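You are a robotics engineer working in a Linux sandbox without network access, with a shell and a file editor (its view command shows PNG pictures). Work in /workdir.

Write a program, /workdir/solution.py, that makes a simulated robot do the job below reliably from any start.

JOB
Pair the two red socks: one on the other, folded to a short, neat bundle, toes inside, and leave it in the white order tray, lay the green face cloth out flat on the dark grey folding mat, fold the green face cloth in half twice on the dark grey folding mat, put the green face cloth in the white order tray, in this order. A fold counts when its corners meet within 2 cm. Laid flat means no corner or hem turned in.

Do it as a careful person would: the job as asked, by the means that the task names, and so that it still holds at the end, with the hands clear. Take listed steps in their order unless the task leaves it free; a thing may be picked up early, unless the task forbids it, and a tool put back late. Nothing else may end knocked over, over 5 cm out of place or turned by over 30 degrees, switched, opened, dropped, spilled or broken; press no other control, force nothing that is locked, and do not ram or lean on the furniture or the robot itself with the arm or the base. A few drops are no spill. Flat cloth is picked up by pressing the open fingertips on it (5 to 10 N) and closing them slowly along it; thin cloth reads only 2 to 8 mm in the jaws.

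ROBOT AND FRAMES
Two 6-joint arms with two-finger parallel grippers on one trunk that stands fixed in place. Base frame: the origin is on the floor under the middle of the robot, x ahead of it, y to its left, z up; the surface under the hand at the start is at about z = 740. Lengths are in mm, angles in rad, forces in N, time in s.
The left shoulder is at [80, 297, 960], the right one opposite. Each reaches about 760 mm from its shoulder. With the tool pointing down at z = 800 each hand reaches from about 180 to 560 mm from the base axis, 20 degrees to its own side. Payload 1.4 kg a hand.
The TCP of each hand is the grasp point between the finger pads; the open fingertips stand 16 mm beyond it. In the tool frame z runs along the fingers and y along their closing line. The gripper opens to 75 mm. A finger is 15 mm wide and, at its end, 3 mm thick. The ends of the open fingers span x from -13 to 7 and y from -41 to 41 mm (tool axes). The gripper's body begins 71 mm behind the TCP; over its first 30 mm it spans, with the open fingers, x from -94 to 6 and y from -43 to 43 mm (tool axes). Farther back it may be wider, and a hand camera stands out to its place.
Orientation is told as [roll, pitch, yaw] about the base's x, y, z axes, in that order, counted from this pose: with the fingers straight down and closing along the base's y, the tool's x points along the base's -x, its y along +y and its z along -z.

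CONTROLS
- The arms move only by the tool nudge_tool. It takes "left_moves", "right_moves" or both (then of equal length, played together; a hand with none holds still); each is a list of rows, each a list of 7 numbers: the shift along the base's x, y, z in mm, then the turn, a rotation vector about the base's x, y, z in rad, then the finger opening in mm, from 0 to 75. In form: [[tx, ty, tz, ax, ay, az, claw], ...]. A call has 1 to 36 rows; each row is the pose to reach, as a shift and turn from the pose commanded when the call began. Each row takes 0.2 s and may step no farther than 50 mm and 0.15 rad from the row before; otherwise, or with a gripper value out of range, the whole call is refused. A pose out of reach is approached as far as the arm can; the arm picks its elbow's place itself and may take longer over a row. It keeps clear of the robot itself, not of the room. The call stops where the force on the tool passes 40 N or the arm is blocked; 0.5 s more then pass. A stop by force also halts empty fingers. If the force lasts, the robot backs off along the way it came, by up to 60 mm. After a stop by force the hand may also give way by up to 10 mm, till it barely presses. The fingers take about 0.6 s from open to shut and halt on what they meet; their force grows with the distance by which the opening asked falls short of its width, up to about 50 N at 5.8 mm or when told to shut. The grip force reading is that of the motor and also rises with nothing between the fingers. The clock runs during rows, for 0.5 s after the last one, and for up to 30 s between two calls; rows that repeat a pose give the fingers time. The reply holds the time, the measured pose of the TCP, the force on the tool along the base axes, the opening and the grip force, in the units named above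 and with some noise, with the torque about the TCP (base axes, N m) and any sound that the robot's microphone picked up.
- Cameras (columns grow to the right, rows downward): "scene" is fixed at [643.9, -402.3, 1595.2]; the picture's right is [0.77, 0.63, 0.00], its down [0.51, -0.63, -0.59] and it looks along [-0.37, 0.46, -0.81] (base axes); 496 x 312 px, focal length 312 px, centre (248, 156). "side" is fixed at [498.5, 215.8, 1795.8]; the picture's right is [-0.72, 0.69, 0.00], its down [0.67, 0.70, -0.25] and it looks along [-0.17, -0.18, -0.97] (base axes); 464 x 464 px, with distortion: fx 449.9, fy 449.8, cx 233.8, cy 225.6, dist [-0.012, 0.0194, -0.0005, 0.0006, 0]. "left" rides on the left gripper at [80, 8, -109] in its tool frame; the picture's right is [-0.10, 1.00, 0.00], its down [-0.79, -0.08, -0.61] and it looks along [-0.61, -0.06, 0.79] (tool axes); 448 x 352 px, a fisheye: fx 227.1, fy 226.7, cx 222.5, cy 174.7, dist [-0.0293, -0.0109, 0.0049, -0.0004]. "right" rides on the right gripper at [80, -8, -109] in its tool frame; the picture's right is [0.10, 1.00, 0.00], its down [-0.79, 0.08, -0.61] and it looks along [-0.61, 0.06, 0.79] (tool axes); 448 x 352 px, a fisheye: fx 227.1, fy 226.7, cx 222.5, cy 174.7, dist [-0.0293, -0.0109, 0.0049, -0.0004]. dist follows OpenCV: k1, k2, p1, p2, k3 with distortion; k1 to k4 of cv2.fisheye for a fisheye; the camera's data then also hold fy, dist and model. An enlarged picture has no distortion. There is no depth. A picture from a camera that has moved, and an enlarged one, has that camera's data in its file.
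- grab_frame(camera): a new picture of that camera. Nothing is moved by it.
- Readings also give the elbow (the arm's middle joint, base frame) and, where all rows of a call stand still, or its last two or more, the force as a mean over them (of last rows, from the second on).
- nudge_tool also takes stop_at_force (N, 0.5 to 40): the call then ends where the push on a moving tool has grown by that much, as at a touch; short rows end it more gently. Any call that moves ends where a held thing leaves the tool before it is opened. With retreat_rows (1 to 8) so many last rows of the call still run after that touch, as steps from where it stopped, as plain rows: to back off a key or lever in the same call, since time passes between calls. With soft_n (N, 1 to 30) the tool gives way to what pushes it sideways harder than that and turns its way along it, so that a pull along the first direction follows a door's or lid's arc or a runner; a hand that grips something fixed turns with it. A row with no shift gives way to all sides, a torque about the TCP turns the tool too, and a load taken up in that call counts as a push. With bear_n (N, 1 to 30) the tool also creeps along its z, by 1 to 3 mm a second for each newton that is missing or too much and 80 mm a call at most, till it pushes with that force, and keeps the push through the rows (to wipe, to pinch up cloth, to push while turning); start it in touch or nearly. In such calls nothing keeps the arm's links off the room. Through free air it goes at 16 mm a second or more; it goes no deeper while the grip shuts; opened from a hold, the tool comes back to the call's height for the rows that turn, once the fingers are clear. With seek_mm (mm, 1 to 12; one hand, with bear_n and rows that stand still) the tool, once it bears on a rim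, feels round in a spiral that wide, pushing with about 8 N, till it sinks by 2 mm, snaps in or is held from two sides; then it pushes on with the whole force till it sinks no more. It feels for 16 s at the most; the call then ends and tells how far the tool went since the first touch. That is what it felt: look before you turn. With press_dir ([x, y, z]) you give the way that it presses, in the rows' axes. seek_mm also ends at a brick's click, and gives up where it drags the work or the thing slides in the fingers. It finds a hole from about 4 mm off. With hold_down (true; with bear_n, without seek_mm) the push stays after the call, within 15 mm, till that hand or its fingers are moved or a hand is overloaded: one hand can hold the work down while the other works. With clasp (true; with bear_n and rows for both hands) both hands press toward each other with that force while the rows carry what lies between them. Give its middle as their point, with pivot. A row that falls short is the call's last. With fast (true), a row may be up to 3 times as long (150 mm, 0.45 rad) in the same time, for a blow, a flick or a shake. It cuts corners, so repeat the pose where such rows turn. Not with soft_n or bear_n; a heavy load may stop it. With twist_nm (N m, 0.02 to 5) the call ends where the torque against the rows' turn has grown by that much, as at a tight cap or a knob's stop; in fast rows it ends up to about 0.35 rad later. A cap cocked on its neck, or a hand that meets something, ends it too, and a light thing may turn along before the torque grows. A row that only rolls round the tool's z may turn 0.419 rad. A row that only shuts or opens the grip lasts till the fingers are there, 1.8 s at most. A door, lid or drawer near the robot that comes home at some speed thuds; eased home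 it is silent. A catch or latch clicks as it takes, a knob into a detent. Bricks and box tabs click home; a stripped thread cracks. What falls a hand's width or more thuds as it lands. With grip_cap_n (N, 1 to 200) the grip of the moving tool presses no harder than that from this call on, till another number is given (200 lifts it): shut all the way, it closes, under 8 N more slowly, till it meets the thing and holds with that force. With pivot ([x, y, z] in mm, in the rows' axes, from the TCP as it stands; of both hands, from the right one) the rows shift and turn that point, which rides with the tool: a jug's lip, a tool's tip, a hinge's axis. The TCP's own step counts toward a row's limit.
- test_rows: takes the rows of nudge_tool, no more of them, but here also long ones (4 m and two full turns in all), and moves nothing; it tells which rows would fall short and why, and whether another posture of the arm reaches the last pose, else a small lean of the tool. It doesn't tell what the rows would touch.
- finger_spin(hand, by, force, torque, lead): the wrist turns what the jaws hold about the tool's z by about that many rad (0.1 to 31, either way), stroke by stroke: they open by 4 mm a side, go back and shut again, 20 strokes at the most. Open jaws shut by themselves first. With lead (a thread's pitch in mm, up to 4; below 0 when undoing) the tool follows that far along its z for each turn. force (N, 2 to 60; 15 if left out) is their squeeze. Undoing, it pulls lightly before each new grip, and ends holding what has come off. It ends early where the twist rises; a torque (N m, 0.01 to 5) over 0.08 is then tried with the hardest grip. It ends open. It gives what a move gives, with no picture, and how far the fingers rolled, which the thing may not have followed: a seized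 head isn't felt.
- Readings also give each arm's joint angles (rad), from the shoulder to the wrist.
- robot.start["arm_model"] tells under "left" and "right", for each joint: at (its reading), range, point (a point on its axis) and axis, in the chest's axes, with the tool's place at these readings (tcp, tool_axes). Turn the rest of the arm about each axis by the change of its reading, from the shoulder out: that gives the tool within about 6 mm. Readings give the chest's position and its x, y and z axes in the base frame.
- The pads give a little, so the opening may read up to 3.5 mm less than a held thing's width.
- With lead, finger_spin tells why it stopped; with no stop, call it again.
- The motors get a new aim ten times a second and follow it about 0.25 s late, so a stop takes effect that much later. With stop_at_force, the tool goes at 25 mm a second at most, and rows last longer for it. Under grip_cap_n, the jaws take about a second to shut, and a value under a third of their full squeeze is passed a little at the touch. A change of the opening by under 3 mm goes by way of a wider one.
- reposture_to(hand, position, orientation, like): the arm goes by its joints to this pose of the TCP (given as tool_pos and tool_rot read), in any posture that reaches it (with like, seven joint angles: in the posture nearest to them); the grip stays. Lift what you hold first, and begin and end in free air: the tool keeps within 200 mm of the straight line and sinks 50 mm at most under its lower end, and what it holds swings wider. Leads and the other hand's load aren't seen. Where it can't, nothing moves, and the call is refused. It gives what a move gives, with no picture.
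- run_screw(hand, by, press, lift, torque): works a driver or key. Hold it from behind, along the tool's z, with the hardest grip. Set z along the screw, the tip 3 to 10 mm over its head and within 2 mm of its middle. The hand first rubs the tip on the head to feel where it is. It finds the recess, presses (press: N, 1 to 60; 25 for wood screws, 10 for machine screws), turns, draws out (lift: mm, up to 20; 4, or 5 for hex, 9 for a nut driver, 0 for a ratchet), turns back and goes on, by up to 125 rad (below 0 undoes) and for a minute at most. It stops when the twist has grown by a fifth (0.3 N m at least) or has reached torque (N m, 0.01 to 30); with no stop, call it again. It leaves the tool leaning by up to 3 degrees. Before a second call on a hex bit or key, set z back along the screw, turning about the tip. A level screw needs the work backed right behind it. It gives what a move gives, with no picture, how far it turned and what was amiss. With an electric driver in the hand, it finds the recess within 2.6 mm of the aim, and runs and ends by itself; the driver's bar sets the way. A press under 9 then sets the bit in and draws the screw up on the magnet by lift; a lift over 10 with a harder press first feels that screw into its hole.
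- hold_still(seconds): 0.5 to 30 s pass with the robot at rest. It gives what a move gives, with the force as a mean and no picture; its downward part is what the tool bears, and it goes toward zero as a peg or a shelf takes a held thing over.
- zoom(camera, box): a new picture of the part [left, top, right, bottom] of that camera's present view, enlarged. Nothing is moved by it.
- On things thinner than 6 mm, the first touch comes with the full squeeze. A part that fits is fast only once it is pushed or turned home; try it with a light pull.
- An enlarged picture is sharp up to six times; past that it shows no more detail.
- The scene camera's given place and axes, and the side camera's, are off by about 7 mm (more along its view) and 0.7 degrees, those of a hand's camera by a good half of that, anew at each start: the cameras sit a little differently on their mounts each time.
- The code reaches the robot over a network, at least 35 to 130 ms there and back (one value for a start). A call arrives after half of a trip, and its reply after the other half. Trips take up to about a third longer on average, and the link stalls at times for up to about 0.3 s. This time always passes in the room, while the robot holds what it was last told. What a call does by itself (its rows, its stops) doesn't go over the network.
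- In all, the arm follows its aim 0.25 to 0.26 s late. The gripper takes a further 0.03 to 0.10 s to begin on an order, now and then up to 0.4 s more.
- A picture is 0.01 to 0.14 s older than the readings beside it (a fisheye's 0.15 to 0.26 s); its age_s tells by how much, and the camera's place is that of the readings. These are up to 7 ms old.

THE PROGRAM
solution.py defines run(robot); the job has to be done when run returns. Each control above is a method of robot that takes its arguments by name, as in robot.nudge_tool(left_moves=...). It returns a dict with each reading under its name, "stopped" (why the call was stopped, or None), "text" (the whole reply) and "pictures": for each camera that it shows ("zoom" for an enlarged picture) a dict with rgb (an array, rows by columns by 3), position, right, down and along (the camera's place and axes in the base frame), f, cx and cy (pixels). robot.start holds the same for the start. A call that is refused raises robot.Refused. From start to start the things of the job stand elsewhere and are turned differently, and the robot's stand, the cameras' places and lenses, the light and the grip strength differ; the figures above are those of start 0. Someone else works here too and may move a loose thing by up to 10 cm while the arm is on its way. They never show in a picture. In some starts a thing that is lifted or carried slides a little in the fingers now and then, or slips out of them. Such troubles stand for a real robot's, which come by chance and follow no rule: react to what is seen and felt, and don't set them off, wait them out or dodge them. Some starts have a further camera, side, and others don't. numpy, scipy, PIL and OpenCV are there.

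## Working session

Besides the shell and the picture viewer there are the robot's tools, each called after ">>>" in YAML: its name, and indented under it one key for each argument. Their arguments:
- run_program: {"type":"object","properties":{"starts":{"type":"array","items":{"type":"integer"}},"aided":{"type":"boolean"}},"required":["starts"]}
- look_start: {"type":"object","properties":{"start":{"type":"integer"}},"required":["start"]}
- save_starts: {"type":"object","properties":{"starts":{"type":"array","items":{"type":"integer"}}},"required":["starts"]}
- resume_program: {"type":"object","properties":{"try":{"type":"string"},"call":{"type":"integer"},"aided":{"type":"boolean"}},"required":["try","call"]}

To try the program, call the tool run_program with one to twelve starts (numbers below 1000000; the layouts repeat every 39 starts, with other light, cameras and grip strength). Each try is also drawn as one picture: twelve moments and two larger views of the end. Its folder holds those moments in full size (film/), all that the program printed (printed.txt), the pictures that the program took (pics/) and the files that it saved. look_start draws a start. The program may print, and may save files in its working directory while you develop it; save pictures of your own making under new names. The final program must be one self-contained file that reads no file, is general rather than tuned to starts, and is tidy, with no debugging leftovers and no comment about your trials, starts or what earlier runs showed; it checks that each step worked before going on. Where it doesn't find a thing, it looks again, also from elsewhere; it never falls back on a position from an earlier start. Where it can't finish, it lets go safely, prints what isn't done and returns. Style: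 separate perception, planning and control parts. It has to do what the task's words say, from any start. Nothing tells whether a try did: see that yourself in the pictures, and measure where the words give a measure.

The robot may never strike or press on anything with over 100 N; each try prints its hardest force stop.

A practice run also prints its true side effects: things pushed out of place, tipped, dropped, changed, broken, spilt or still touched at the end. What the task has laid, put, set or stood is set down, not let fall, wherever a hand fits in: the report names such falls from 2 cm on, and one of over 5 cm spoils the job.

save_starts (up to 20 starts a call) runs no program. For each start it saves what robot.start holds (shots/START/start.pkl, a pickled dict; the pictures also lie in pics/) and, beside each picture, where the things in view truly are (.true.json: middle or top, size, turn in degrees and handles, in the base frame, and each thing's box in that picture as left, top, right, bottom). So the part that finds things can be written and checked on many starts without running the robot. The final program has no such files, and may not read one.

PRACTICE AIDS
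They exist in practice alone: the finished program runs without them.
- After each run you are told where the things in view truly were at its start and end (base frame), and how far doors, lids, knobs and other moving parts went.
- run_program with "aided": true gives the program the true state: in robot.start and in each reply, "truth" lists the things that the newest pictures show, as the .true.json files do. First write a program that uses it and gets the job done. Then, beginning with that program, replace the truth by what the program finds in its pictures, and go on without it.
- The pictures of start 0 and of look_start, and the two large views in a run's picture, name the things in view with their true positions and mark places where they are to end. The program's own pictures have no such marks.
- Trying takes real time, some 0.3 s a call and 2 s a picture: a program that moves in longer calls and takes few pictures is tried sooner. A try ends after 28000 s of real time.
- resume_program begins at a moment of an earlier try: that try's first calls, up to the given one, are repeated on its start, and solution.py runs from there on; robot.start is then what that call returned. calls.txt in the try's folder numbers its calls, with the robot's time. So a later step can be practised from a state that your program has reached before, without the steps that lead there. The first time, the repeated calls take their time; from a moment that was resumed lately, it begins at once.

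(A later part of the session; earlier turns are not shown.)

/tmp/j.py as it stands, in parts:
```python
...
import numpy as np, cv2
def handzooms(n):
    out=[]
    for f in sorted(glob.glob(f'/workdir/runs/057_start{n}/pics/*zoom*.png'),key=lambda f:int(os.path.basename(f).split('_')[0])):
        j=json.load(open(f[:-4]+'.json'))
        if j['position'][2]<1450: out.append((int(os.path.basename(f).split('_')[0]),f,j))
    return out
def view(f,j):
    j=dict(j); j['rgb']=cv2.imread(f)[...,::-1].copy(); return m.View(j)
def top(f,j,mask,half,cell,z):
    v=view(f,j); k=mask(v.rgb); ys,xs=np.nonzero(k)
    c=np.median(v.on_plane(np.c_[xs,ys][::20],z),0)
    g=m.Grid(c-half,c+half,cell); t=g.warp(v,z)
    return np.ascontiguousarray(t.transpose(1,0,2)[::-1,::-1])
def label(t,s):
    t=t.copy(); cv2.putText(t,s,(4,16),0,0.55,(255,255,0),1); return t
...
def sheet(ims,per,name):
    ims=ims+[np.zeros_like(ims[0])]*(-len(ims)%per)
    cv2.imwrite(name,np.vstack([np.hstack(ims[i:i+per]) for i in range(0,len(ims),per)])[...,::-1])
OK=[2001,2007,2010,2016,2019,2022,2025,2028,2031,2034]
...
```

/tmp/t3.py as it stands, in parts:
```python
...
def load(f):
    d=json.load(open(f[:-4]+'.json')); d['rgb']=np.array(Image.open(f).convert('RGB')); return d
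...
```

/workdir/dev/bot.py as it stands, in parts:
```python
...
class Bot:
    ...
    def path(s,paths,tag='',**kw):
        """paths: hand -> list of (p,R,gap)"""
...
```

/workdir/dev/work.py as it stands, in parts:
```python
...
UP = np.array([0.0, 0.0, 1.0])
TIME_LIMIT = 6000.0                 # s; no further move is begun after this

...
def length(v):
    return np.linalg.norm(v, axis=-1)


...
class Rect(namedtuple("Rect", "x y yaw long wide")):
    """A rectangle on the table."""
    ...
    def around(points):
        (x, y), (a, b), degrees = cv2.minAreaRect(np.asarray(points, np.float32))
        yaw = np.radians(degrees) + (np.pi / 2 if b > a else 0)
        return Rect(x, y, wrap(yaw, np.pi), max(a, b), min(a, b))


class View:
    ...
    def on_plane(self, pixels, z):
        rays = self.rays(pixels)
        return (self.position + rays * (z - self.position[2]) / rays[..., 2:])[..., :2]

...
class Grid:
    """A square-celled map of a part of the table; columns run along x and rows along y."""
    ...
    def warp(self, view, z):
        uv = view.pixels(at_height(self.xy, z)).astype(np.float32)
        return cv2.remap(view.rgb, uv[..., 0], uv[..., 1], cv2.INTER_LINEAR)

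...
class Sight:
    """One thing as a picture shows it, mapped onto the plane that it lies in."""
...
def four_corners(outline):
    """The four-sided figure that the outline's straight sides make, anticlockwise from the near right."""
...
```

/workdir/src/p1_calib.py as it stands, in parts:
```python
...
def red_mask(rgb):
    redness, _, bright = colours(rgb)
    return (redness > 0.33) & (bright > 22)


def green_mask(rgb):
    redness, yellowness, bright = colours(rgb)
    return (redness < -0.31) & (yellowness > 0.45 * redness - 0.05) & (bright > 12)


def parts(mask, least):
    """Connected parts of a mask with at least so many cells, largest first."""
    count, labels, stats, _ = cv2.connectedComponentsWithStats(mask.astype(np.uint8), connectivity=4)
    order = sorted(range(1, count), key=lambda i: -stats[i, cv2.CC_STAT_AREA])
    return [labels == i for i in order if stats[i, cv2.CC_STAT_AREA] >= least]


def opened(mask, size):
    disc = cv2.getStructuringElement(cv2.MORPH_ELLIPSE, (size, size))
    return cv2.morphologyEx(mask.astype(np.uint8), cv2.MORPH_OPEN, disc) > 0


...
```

View /workdir/runs/057_start2013/film.png

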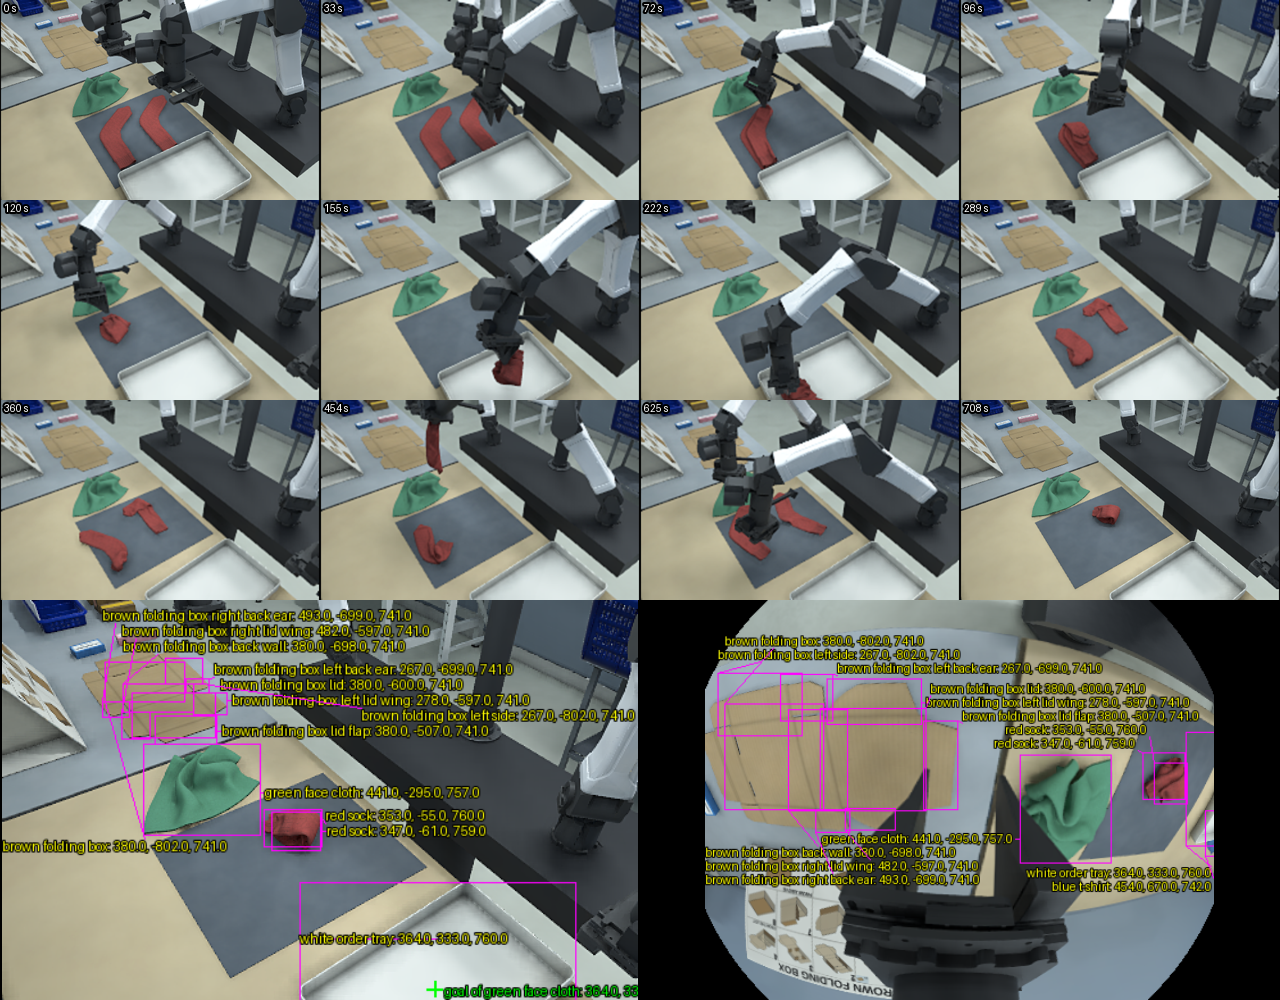

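View /workdir/runs/057_start2004/film.png

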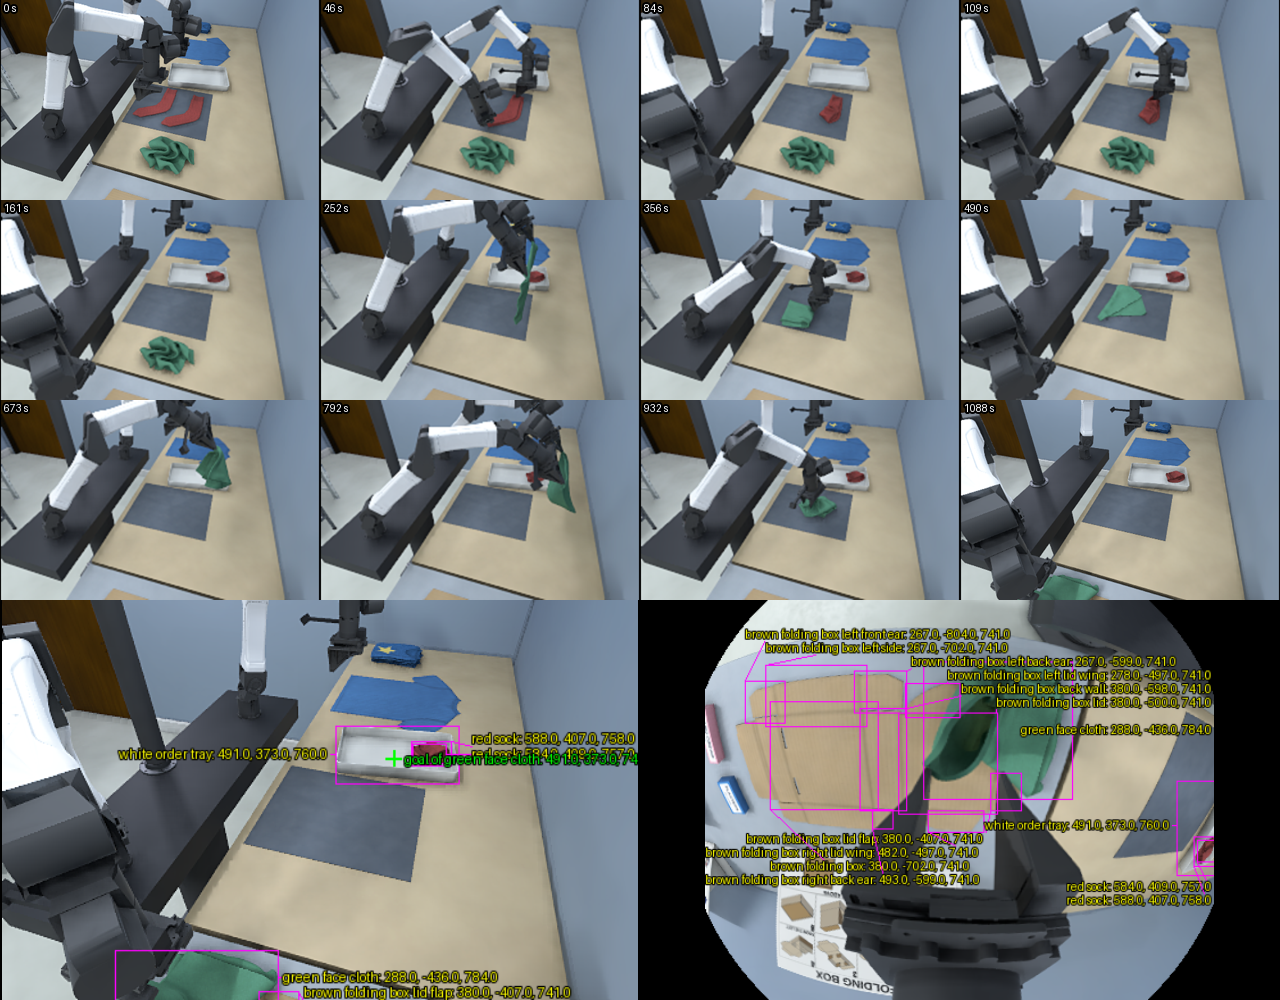

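```bash
cd /workdir; sed -i 's/return np.ascontiguousarray(t.transpose(1,0,2)\[::-1,::-1\])/N=round(2*half\/cell); return np.ascontiguousarray(t.transpose(1,0,2)[::-1,::-1][:N,:N])/; s/if j\[.position.\]\[2\]<1450:/if j["position"][2]<1450 and j["along"][2]<-0.6 and length_ok(n,j):/' /tmp/j.py; sed -i 's/^def handzooms(n):/def length_ok(n,j):\n    f=sorted(glob.glob(f"\/workdir\/runs\/057_start{n}\/pics\/*scene*.json"))[0]\n    return np.linalg.norm(np.array(json.load(open(f))["position"])-j["position"])>5\ndef handzooms(n):/' /tmp/j.py; python /tmp/j.py; ls runs/057_start2013/pics/*.png | xargs -n1 basename | awk -F_ '$1>100 && $1<230' | tr '\n' ' '; sed -n '95,175p' runs/057_start2013/calls.txt | awk '{printf "%s:%s:%s ",$1,$2,substr($4,1,1)}'
```

```text
2001 [51, 78, 104, 131] [190, 217, 243, 269]
2007 [51, 77, 104, 131] [191, 222, 253, 280, 304, 329]
2010 [52, 78, 103, 130] [190, 220, 247, 272, 296]
2016 [53, 79, 106, 133] [191, 218, 275, 302, 327, 351]
2019 [53, 81, 107, 134] [193, 224, 251, 276, 300, 391, 421, 447, 471, 495]
2022 [76, 101, 128, 155] [204, 235, 263, 289, 314]
2025 [51, 80, 105, 135] [191, 218, 248, 275, 300, 324]
2028 [53, 79, 105, 132] [162, 194, 225, 255, 282, 307, 334]
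2031 [3, 25, 49, 53, 75, 79, 101, 105, 128, 132, 296] [140, 159, 162, 190, 193, 214, 217, 241, 244, 265, 269, 290, 293]
2034 [53, 79, 104, 131] [162, 193, 220, 246, 423, 450, 479, 505, 585, 611, 636, 661]
103_right.png 104_zoom.png 108_left.png 125_left.png 126_right.png 128_side.png 129_side.png 130_zoom.png 132_left.png 133_zoom.png 137_left.png 146_side.png 154_left.png 155_right.png 156_side.png 157_side.png 158_zoom.png 160_left.png 161_zoom.png 165_left.png 182_left.png 183_right.png 184_side.png 185_side.png 186_zoom.png 189_left.png 206_left.png 207_right.png 208_side.png 209_side.png 210_zoom.png 212_right.png 227_left.png 228_right.png 229_side.png 95:150.0:n 96:151.4:n 97:155.2:n 98:156.9:n 99:159.7:n 100:161.3:n 101:163.2:n 102:163.3:g 103:163.4:g 104:163.6:g 105:165.7:g 106:165.8:z 107:169.0:n 108:169.1:g 109:169.1:z 110:171.9:n 111:175.3:n 112:175.3:g 113:176.6:n 114:177.5:n 115:178.9:n 116:180.9:n 117:181.8:n 118:183.0:n 119:186.0:n 120:186.1:g 121:191.2:n 122:192.0:n 123:192.8:n 124:193.6:n 125:195.2:n 126:198.3:n 127:198.4:g 128:198.5:g 129:198.6:g 130:200.9:g 131:201.0:z 132:206.1:n 133:206.1:g 134:206.2:z 135:210.8:n 136:216.8:n 137:216.8:g 138:218.0:n 139:219.0:n 140:220.4:n 141:222.4:n 142:223.4:n 143:224.5:n 144:231.0:n 145:233.6:h 146:238.8:n 147:239.5:n 148:240.3:n 149:241.1:n 150:242.7:n 151:247.8:n 152:247.9:g 153:248.0:g 154:248.1:g 155:250.4:g 156:250.4:z 157:257.5:n 158:257.5:g 159:258.7:n 160:259.7:n 161:261.1:n 162:263.1:n 163:264.0:n 164:265.2:n 165:272.8:n 166:275.4:h 167:280.4:n 168:281.2:n 169:282.0:n 170:282.8:n 171:284.4:n 172:288.8:n 173:288.9:g 174:289.0:g 175:289.0:g 
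```

View /workdir/dev/j1.png

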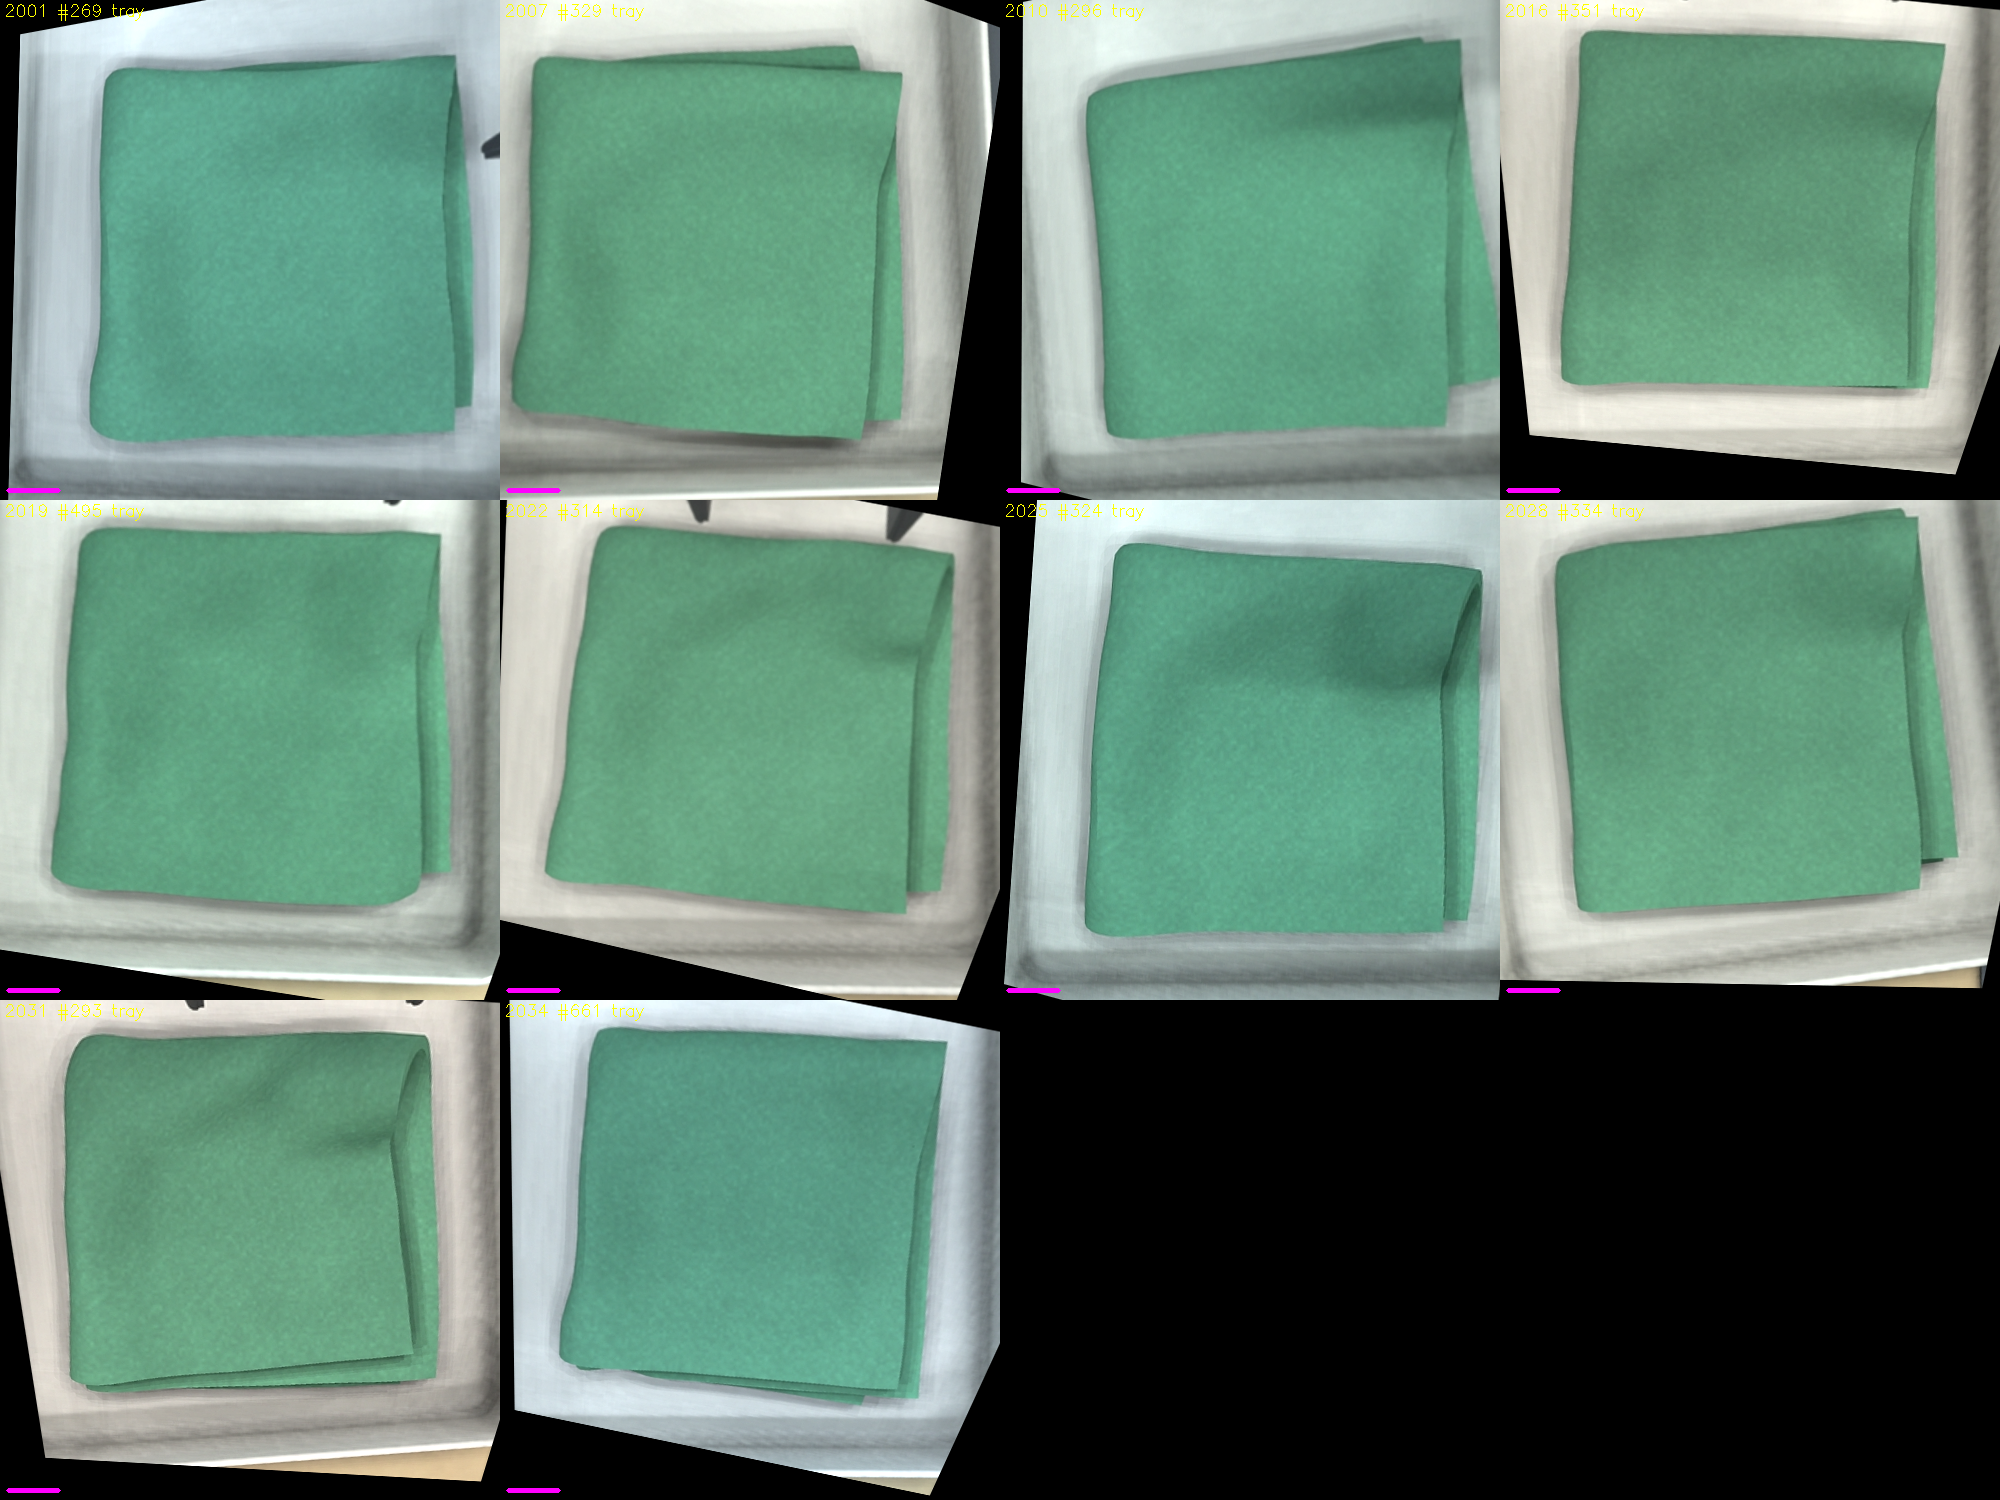

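View /workdir/dev/j2.png

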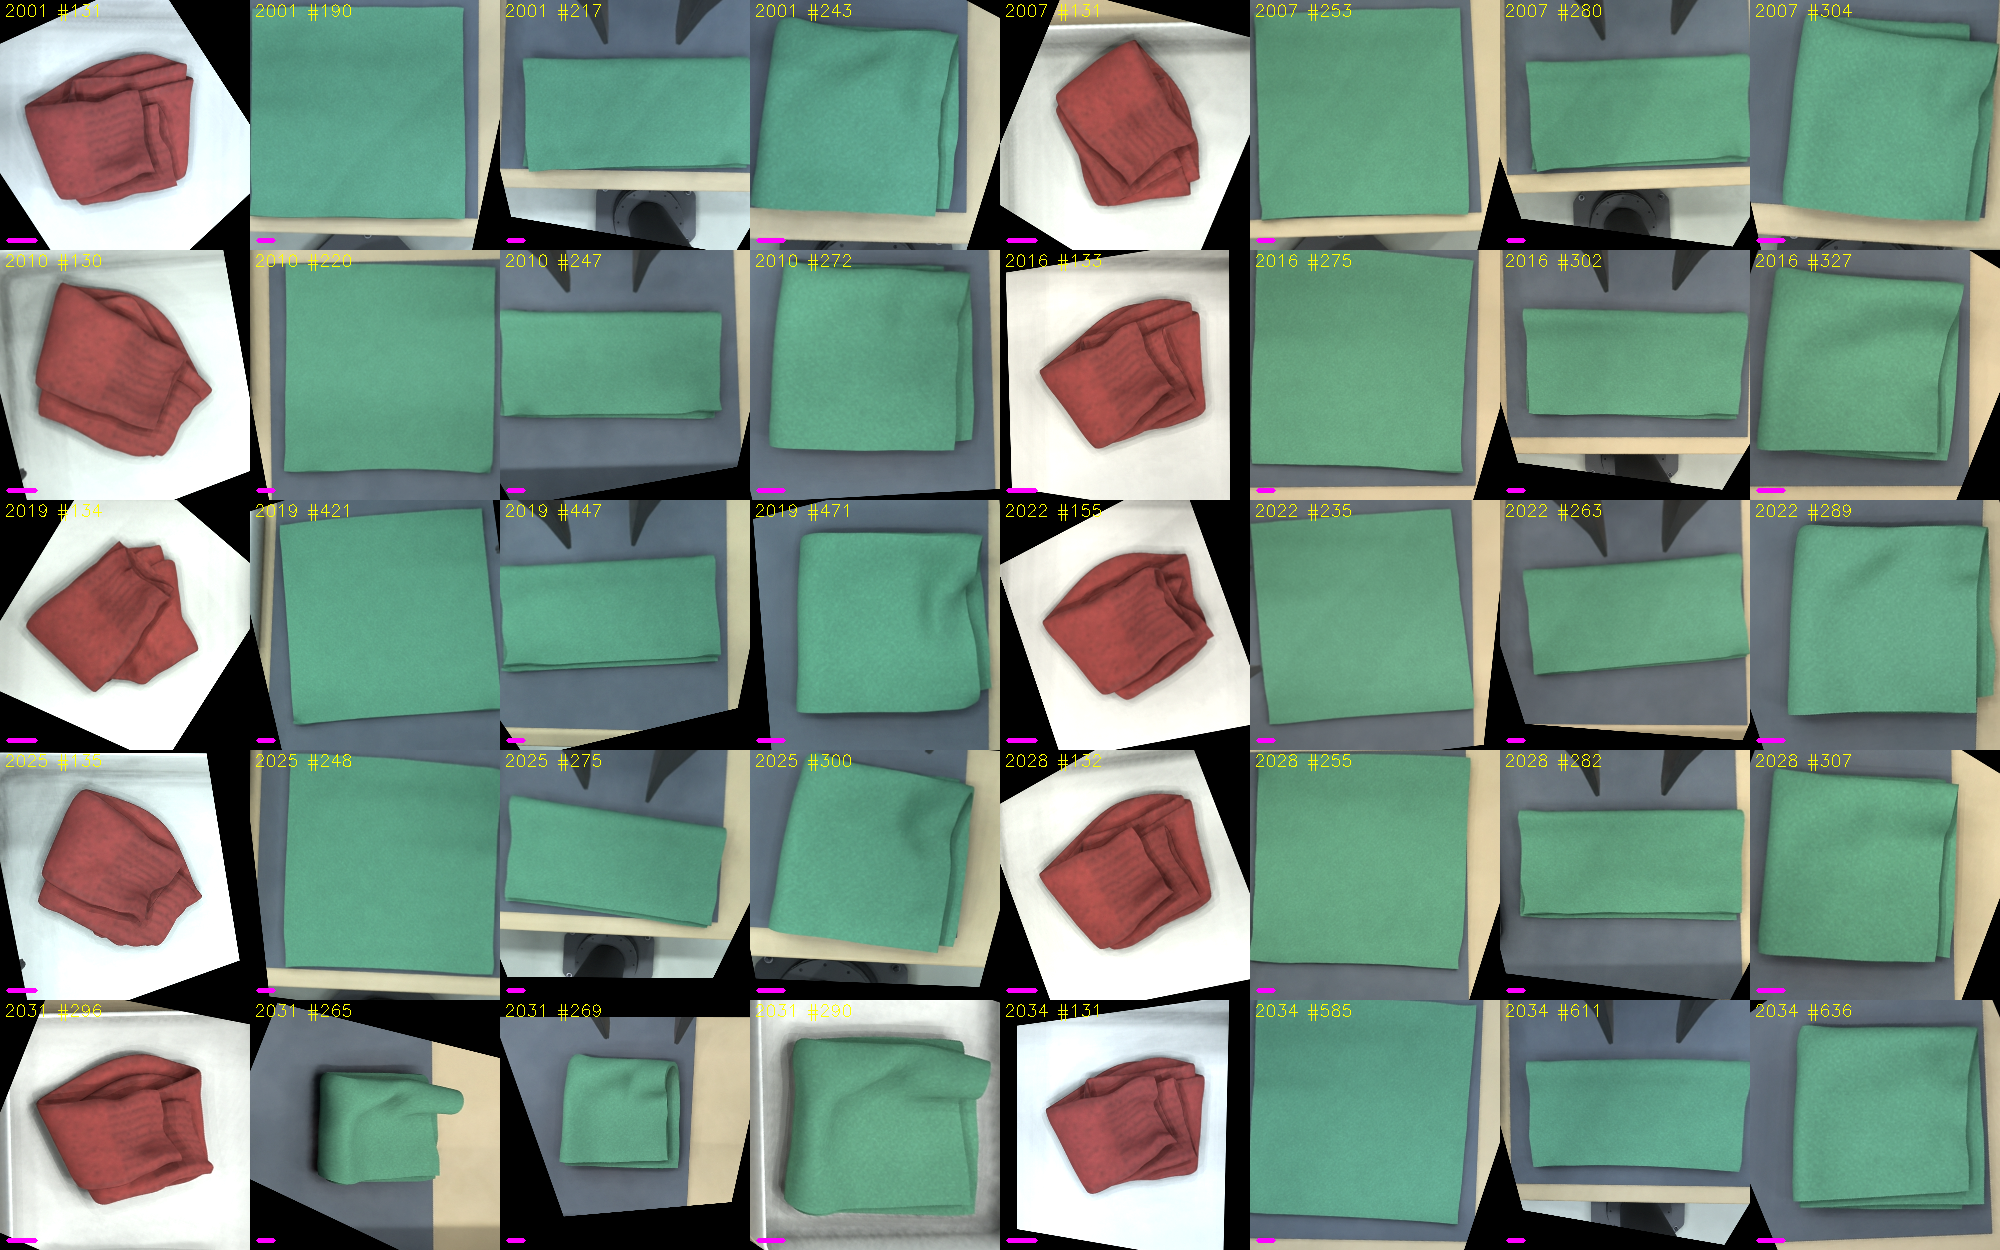

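```bash
cd /workdir; cat > /tmp/k.py <<'EOF'
import sys; sys.path.insert(0,'/tmp')
from j import *
def tile(n,name):
    im=cv2.imread(f'/workdir/runs/057_start{n}/pics/{name}.png')[...,::-1]
    s=min(330/im.shape[1],300/im.shape[0]); im=cv2.resize(im,None,fx=s,fy=s,interpolation=cv2.INTER_AREA)
    t=np.zeros((300,330,3),np.uint8); t[:im.shape[0],:im.shape[1]]=im[:300,:330]; return label(t,f'{n} {name}')
A=[tile(2013,x) for x in '053_zoom 079_zoom 104_zoom 128_side 133_zoom 137_left 156_side 161_zoom 165_left 184_side 186_zoom 208_side'.split() if os.path.exists(f'/workdir/runs/057_start2013/pics/{x}.png')]
Z=handzooms(2004); print([z[0] for z in Z])
A+= [tile(2004,os.path.basename(z[1])[:-4]) for z in Z[4:16]]
sheet(A,6,'/workdir/dev/j3.png')
for n in (2013,):
  for c in (133,161):
    f=f'/workdir/runs/057_start{n}/pics/{c}_zoom.png'; v=view(f,json.load(open(f[:-4]+'.json')))
    ys,xs=np.nonzero(m.red_mask(v.rgb)); p=v.on_plane(np.c_[xs,ys],755); print(c,m.Rect.around(p))
for n,cs in ((2004,[z[0] for z in Z[4:16]]),(2019,[251,276,300]),(2034,[220,246,479,505])):
  for c in cs:
    f=glob.glob(f'/workdir/runs/057_start{n}/pics/{c:03d}_zoom.png')[0]; v=view(f,json.load(open(f[:-4]+'.json')))
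    ys,xs=np.nonzero(m.green_mask(v.rgb)); p=v.on_plane(np.c_[xs,ys],746); g=m.Grid(p.min(0)-20,p.max(0)+20,1.); t=g.warp(v,746)
    S=m.Sight(g,t,m.parts(m.opened(m.green_mask(t),3),3000)[0],746,m.green_mask); q=m.four_corners(S.outline)
    print(n,c,m.length(q-np.roll(q,-1,0)).round(),round(m.cKDTree(S.outline).query(q)[0].max()))
EOF
python /tmp/k.py; grep -n -A6 "def is_bundle" src/p2_socks.py; for n in 2001 2010 2031; do ls -l --time-style=full-iso runs/057_start$n/pics | awk '{print $7}' | sort | sed -n '2p;$p' | tr '\n' ' '; echo; done
```

```text
[51, 78, 104, 133, 164, 195, 222, 248, 375, 406, 432, 456]
133 Rect(x=444.5733642578125, y=244.6881103515625, yaw=np.float64(1.4230834311433789), long=127.68746185302734, wide=107.74718475341797)
161 Rect(x=510.2453308105469, y=240.98187255859375, yaw=np.float64(-1.481881650441287), long=155.90914916992188, wide=87.54693603515625)
2004 164 [265. 289. 295. 279.] 8
2004 195 [292. 292. 289. 282.] 3
2004 222 [148. 303. 139. 279.] 4
2004 248 [146. 150. 148. 161.] 16
2004 375 [257. 275. 303. 258.] 13
2004 406 [290. 294. 291. 284.] 4
2004 432 [149. 299. 140. 288.] 9
2004 456 [151. 147. 150. 158.] 16
2019 251 [139. 288. 141. 287.] 2
2019 276 [140. 147. 141. 162.] 9
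2019 300 [145. 144. 141. 174.] 6
2034 220 [146. 297. 137. 280.] 7
2034 246 [152. 160. 148. 164.] 20
2034 479 [287. 293. 290. 281.] 4
2034 505 [149. 295. 136. 275.] 4
87:def is_bundle(sight):
88-    return Rect.around(sight.outline).long < 138 and sight.area < 0.57 * SOCK_LENGTH * SOCK_WIDTH
00:00:00.000000000 00:00:00.000000000 
00:00:00.000000000 00:00:00.000000000 
00:00:00.000000000 00:00:00.000000000 
```

View /workdir/dev/j3.png

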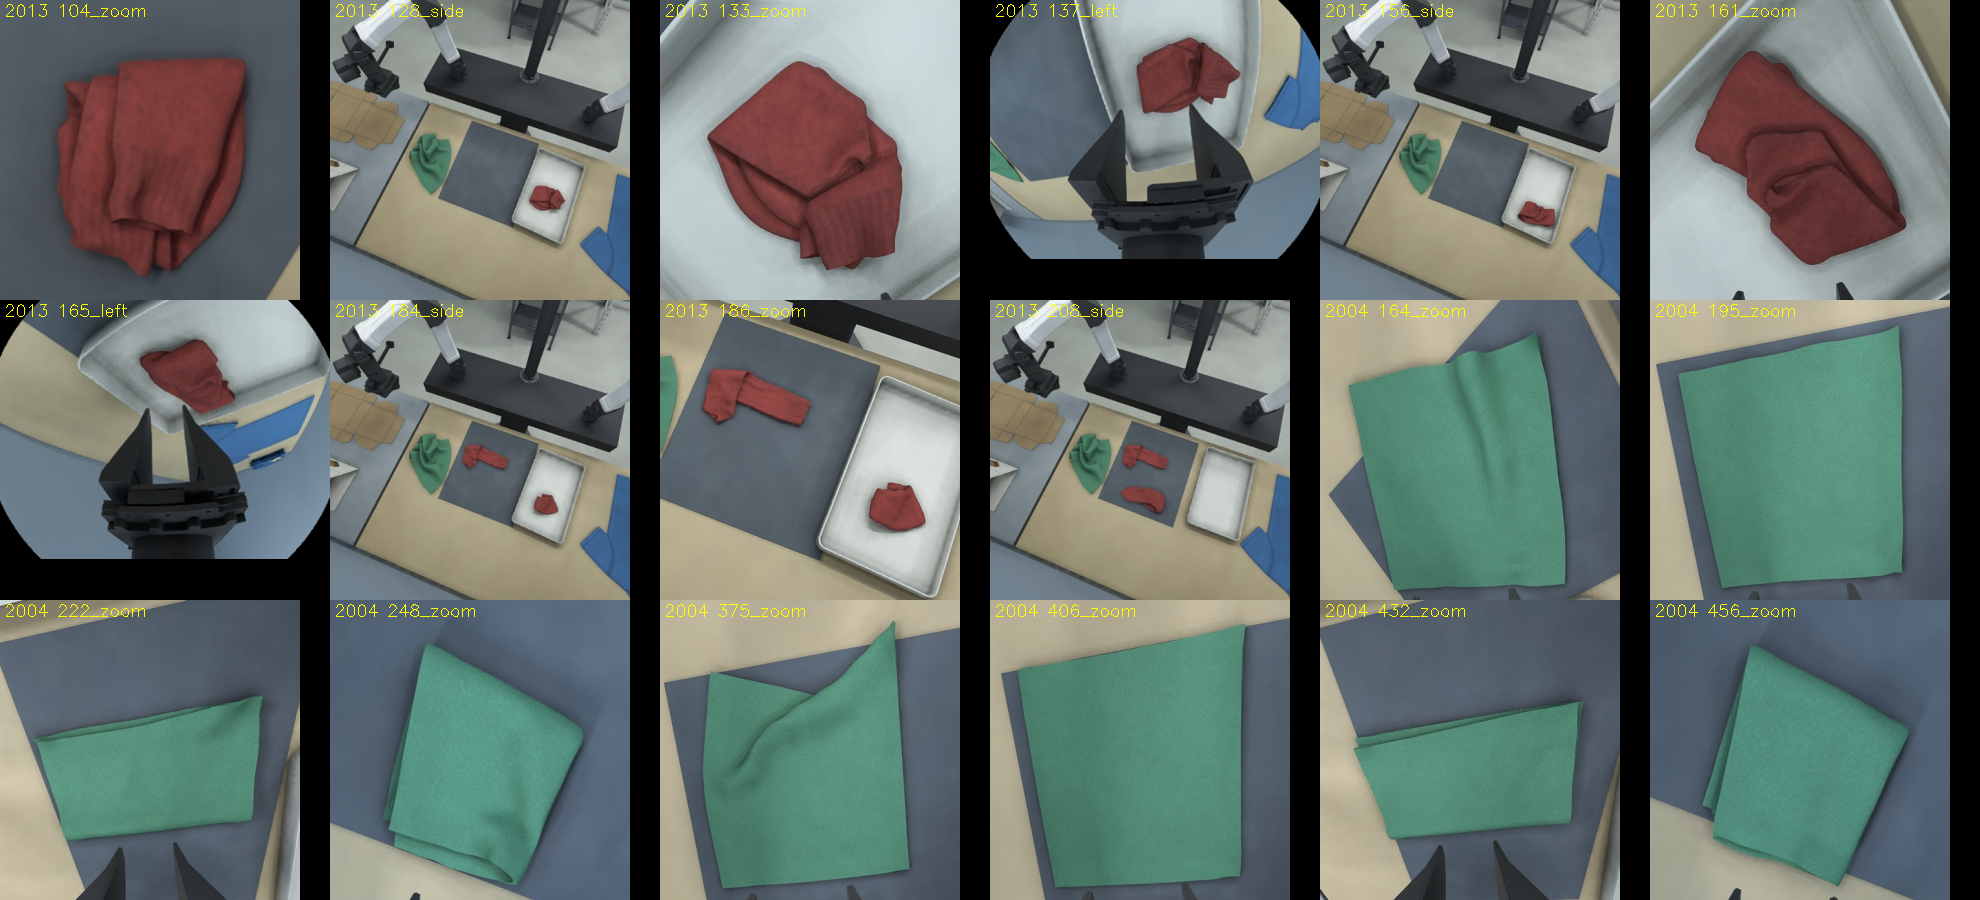

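```bash
cd /workdir; sed -i 's/^TIME_LIMIT = 6000.0                 #/TIME_LIMIT = 25000.0                #/' src/p0_head.py; bash dev/build.sh; cp dev/work.py solution.py; diff dev/final_057.py solution.py; cat > /tmp/l.py <<'EOF'
import sys; sys.path.insert(0,'/tmp')
from j import *
for n in OK:
    Z=[z for z in handzooms(n) if m.green_mask(cv2.imread(z[1])[...,::-1].copy()).sum()>m.red_mask(cv2.imread(z[1])[...,::-1].copy()).sum()]
    out=[]
    for c,f,j in ([Z[-3],Z[-1]] if n==2031 else Z[-2:]):
        v=view(f,j); ys,xs=np.nonzero(m.green_mask(v.rgb)); p=v.on_plane(np.c_[xs,ys],749); g=m.Grid(p.min(0)-20,p.max(0)+20,1.); t=g.warp(v,749)
        S=m.Sight(g,t,m.parts(m.opened(m.green_mask(t),3),3000)[0],749,m.green_mask); q=m.four_corners(S.outline)
        out.append(f'#{c} {m.length(q-np.roll(q,-1,0)).round()} cut {m.cKDTree(S.outline).query(q)[0].round()}')
    print(n,*out)
A=[]
for f in sorted(glob.glob('/workdir/runs/057_start2004/pics/*right.png'),key=lambda f:int(os.path.basename(f).split('_')[0]))[-12:]:
    A.append(label(cv2.resize(cv2.imread(f)[...,::-1],(300,236)),os.path.basename(f)))
sheet(A,6,'/workdir/dev/j4.png')
EOF
python /tmp/l.py; tail -22 runs/057_start2004/calls.txt | awk '{printf "%s:%s:%s ",$1,$2,substr($4,1,1)}'
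```

```text
31c31
< TIME_LIMIT = 6000.0                 # s; no further move is begun after this
---
> TIME_LIMIT = 25000.0                # s; no further move is begun after this
2001 #243 [146. 148. 150. 162.] cut [7. 4. 2. 3.] #269 [151. 143. 148. 154.] cut [10.  3.  2.  4.]
2007 #304 [153. 156. 155. 160.] cut [ 5. 10.  3.  4.] #329 [159. 143. 141. 155.] cut [10. 11.  0.  3.]
2010 #272 [145. 150. 150. 165.] cut [9. 4. 4. 5.] #296 [152. 148. 142. 161.] cut [14.  3.  4.  3.]
2016 #327 [141. 148. 143. 154.] cut [4. 0. 2. 2.] #351 [138. 141. 140. 149.] cut [3. 1. 1. 2.]
2019 #471 [141. 143. 146. 156.] cut [13.  1.  5.  3.] #495 [149. 143. 145. 160.] cut [14.  1.  4.  5.]
2022 #289 [149. 151. 149. 165.] cut [15.  2.  4.  2.] #314 [147. 143. 142. 159.] cut [11.  3.  3.  1.]
2025 #300 [137. 138. 144. 151.] cut [8. 4. 4. 4.] #324 [146. 149. 156. 158.] cut [6. 2. 4. 4.]
2028 #307 [145. 145. 146. 154.] cut [6. 4. 1. 4.] #334 [151. 145. 146. 154.] cut [12.  3.  4.  3.]
2031 #269 [141. 147. 143. 157.] cut [4. 6. 6. 5.] #293 [140. 146. 140. 148.] cut [4. 3. 6. 5.]
2034 #636 [144. 142. 144. 155.] cut [5. 1. 3. 7.] #661 [148. 140. 135. 143.] cut [5. 1. 3. 1.]
624:1042.1:n 625:1044.3:n 626:1045.5:n 627:1048.9:n 628:1052.5:n 629:1052.6:g 630:1052.7:g 631:1056.5:n 632:1056.6:g 633:1059.2:n 634:1067.1:n 635:1068.3:n 636:1071.8:n 637:1073.0:n 638:1074.0:n 639:1075.4:n 640:1077.6:n 641:1078.8:n 642:1082.2:n 643:1085.8:n 644:1086.6:n 645:1088.0:n 
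```

View /workdir/dev/j4.png

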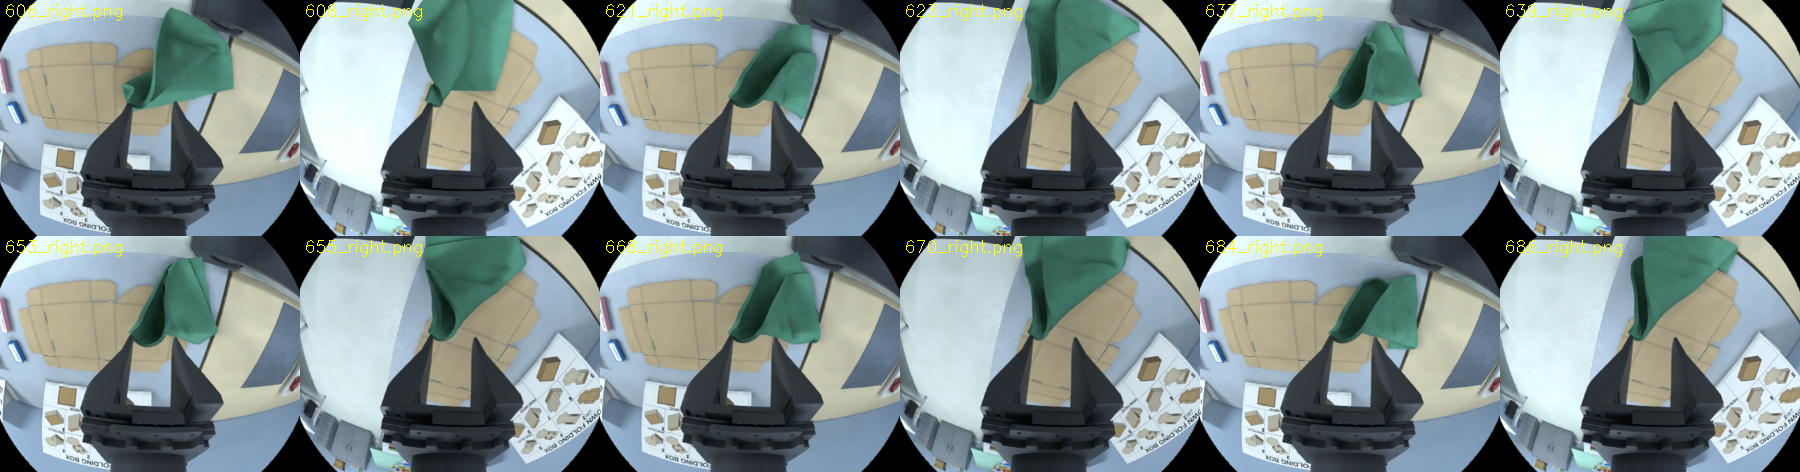

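```bash
cd /tmp && python -c "
import importlib.util as u; s=u.spec_from_file_location('s','/workdir/solution.py'); m=u.module_from_spec(s); s.loader.exec_module(m); print(m.run, m.TIME_LIMIT)"; cd /workdir; diff dev/final_057.py solution.py | wc -l; grep -n -i -E "pickle|truth|debug|TODO|open\(|imwrite|trial|earlier run" solution.py; grep -n "print(" solution.py
```

```text
<function run at 0x7fd73a9771a0> 25000.0
4
2044:        print(f"Stopped: {reason}. Not done: {'; '.join(job.undone())}.")
2046:        print("Done: the socks and the face cloth are folded and in the tray.")
```

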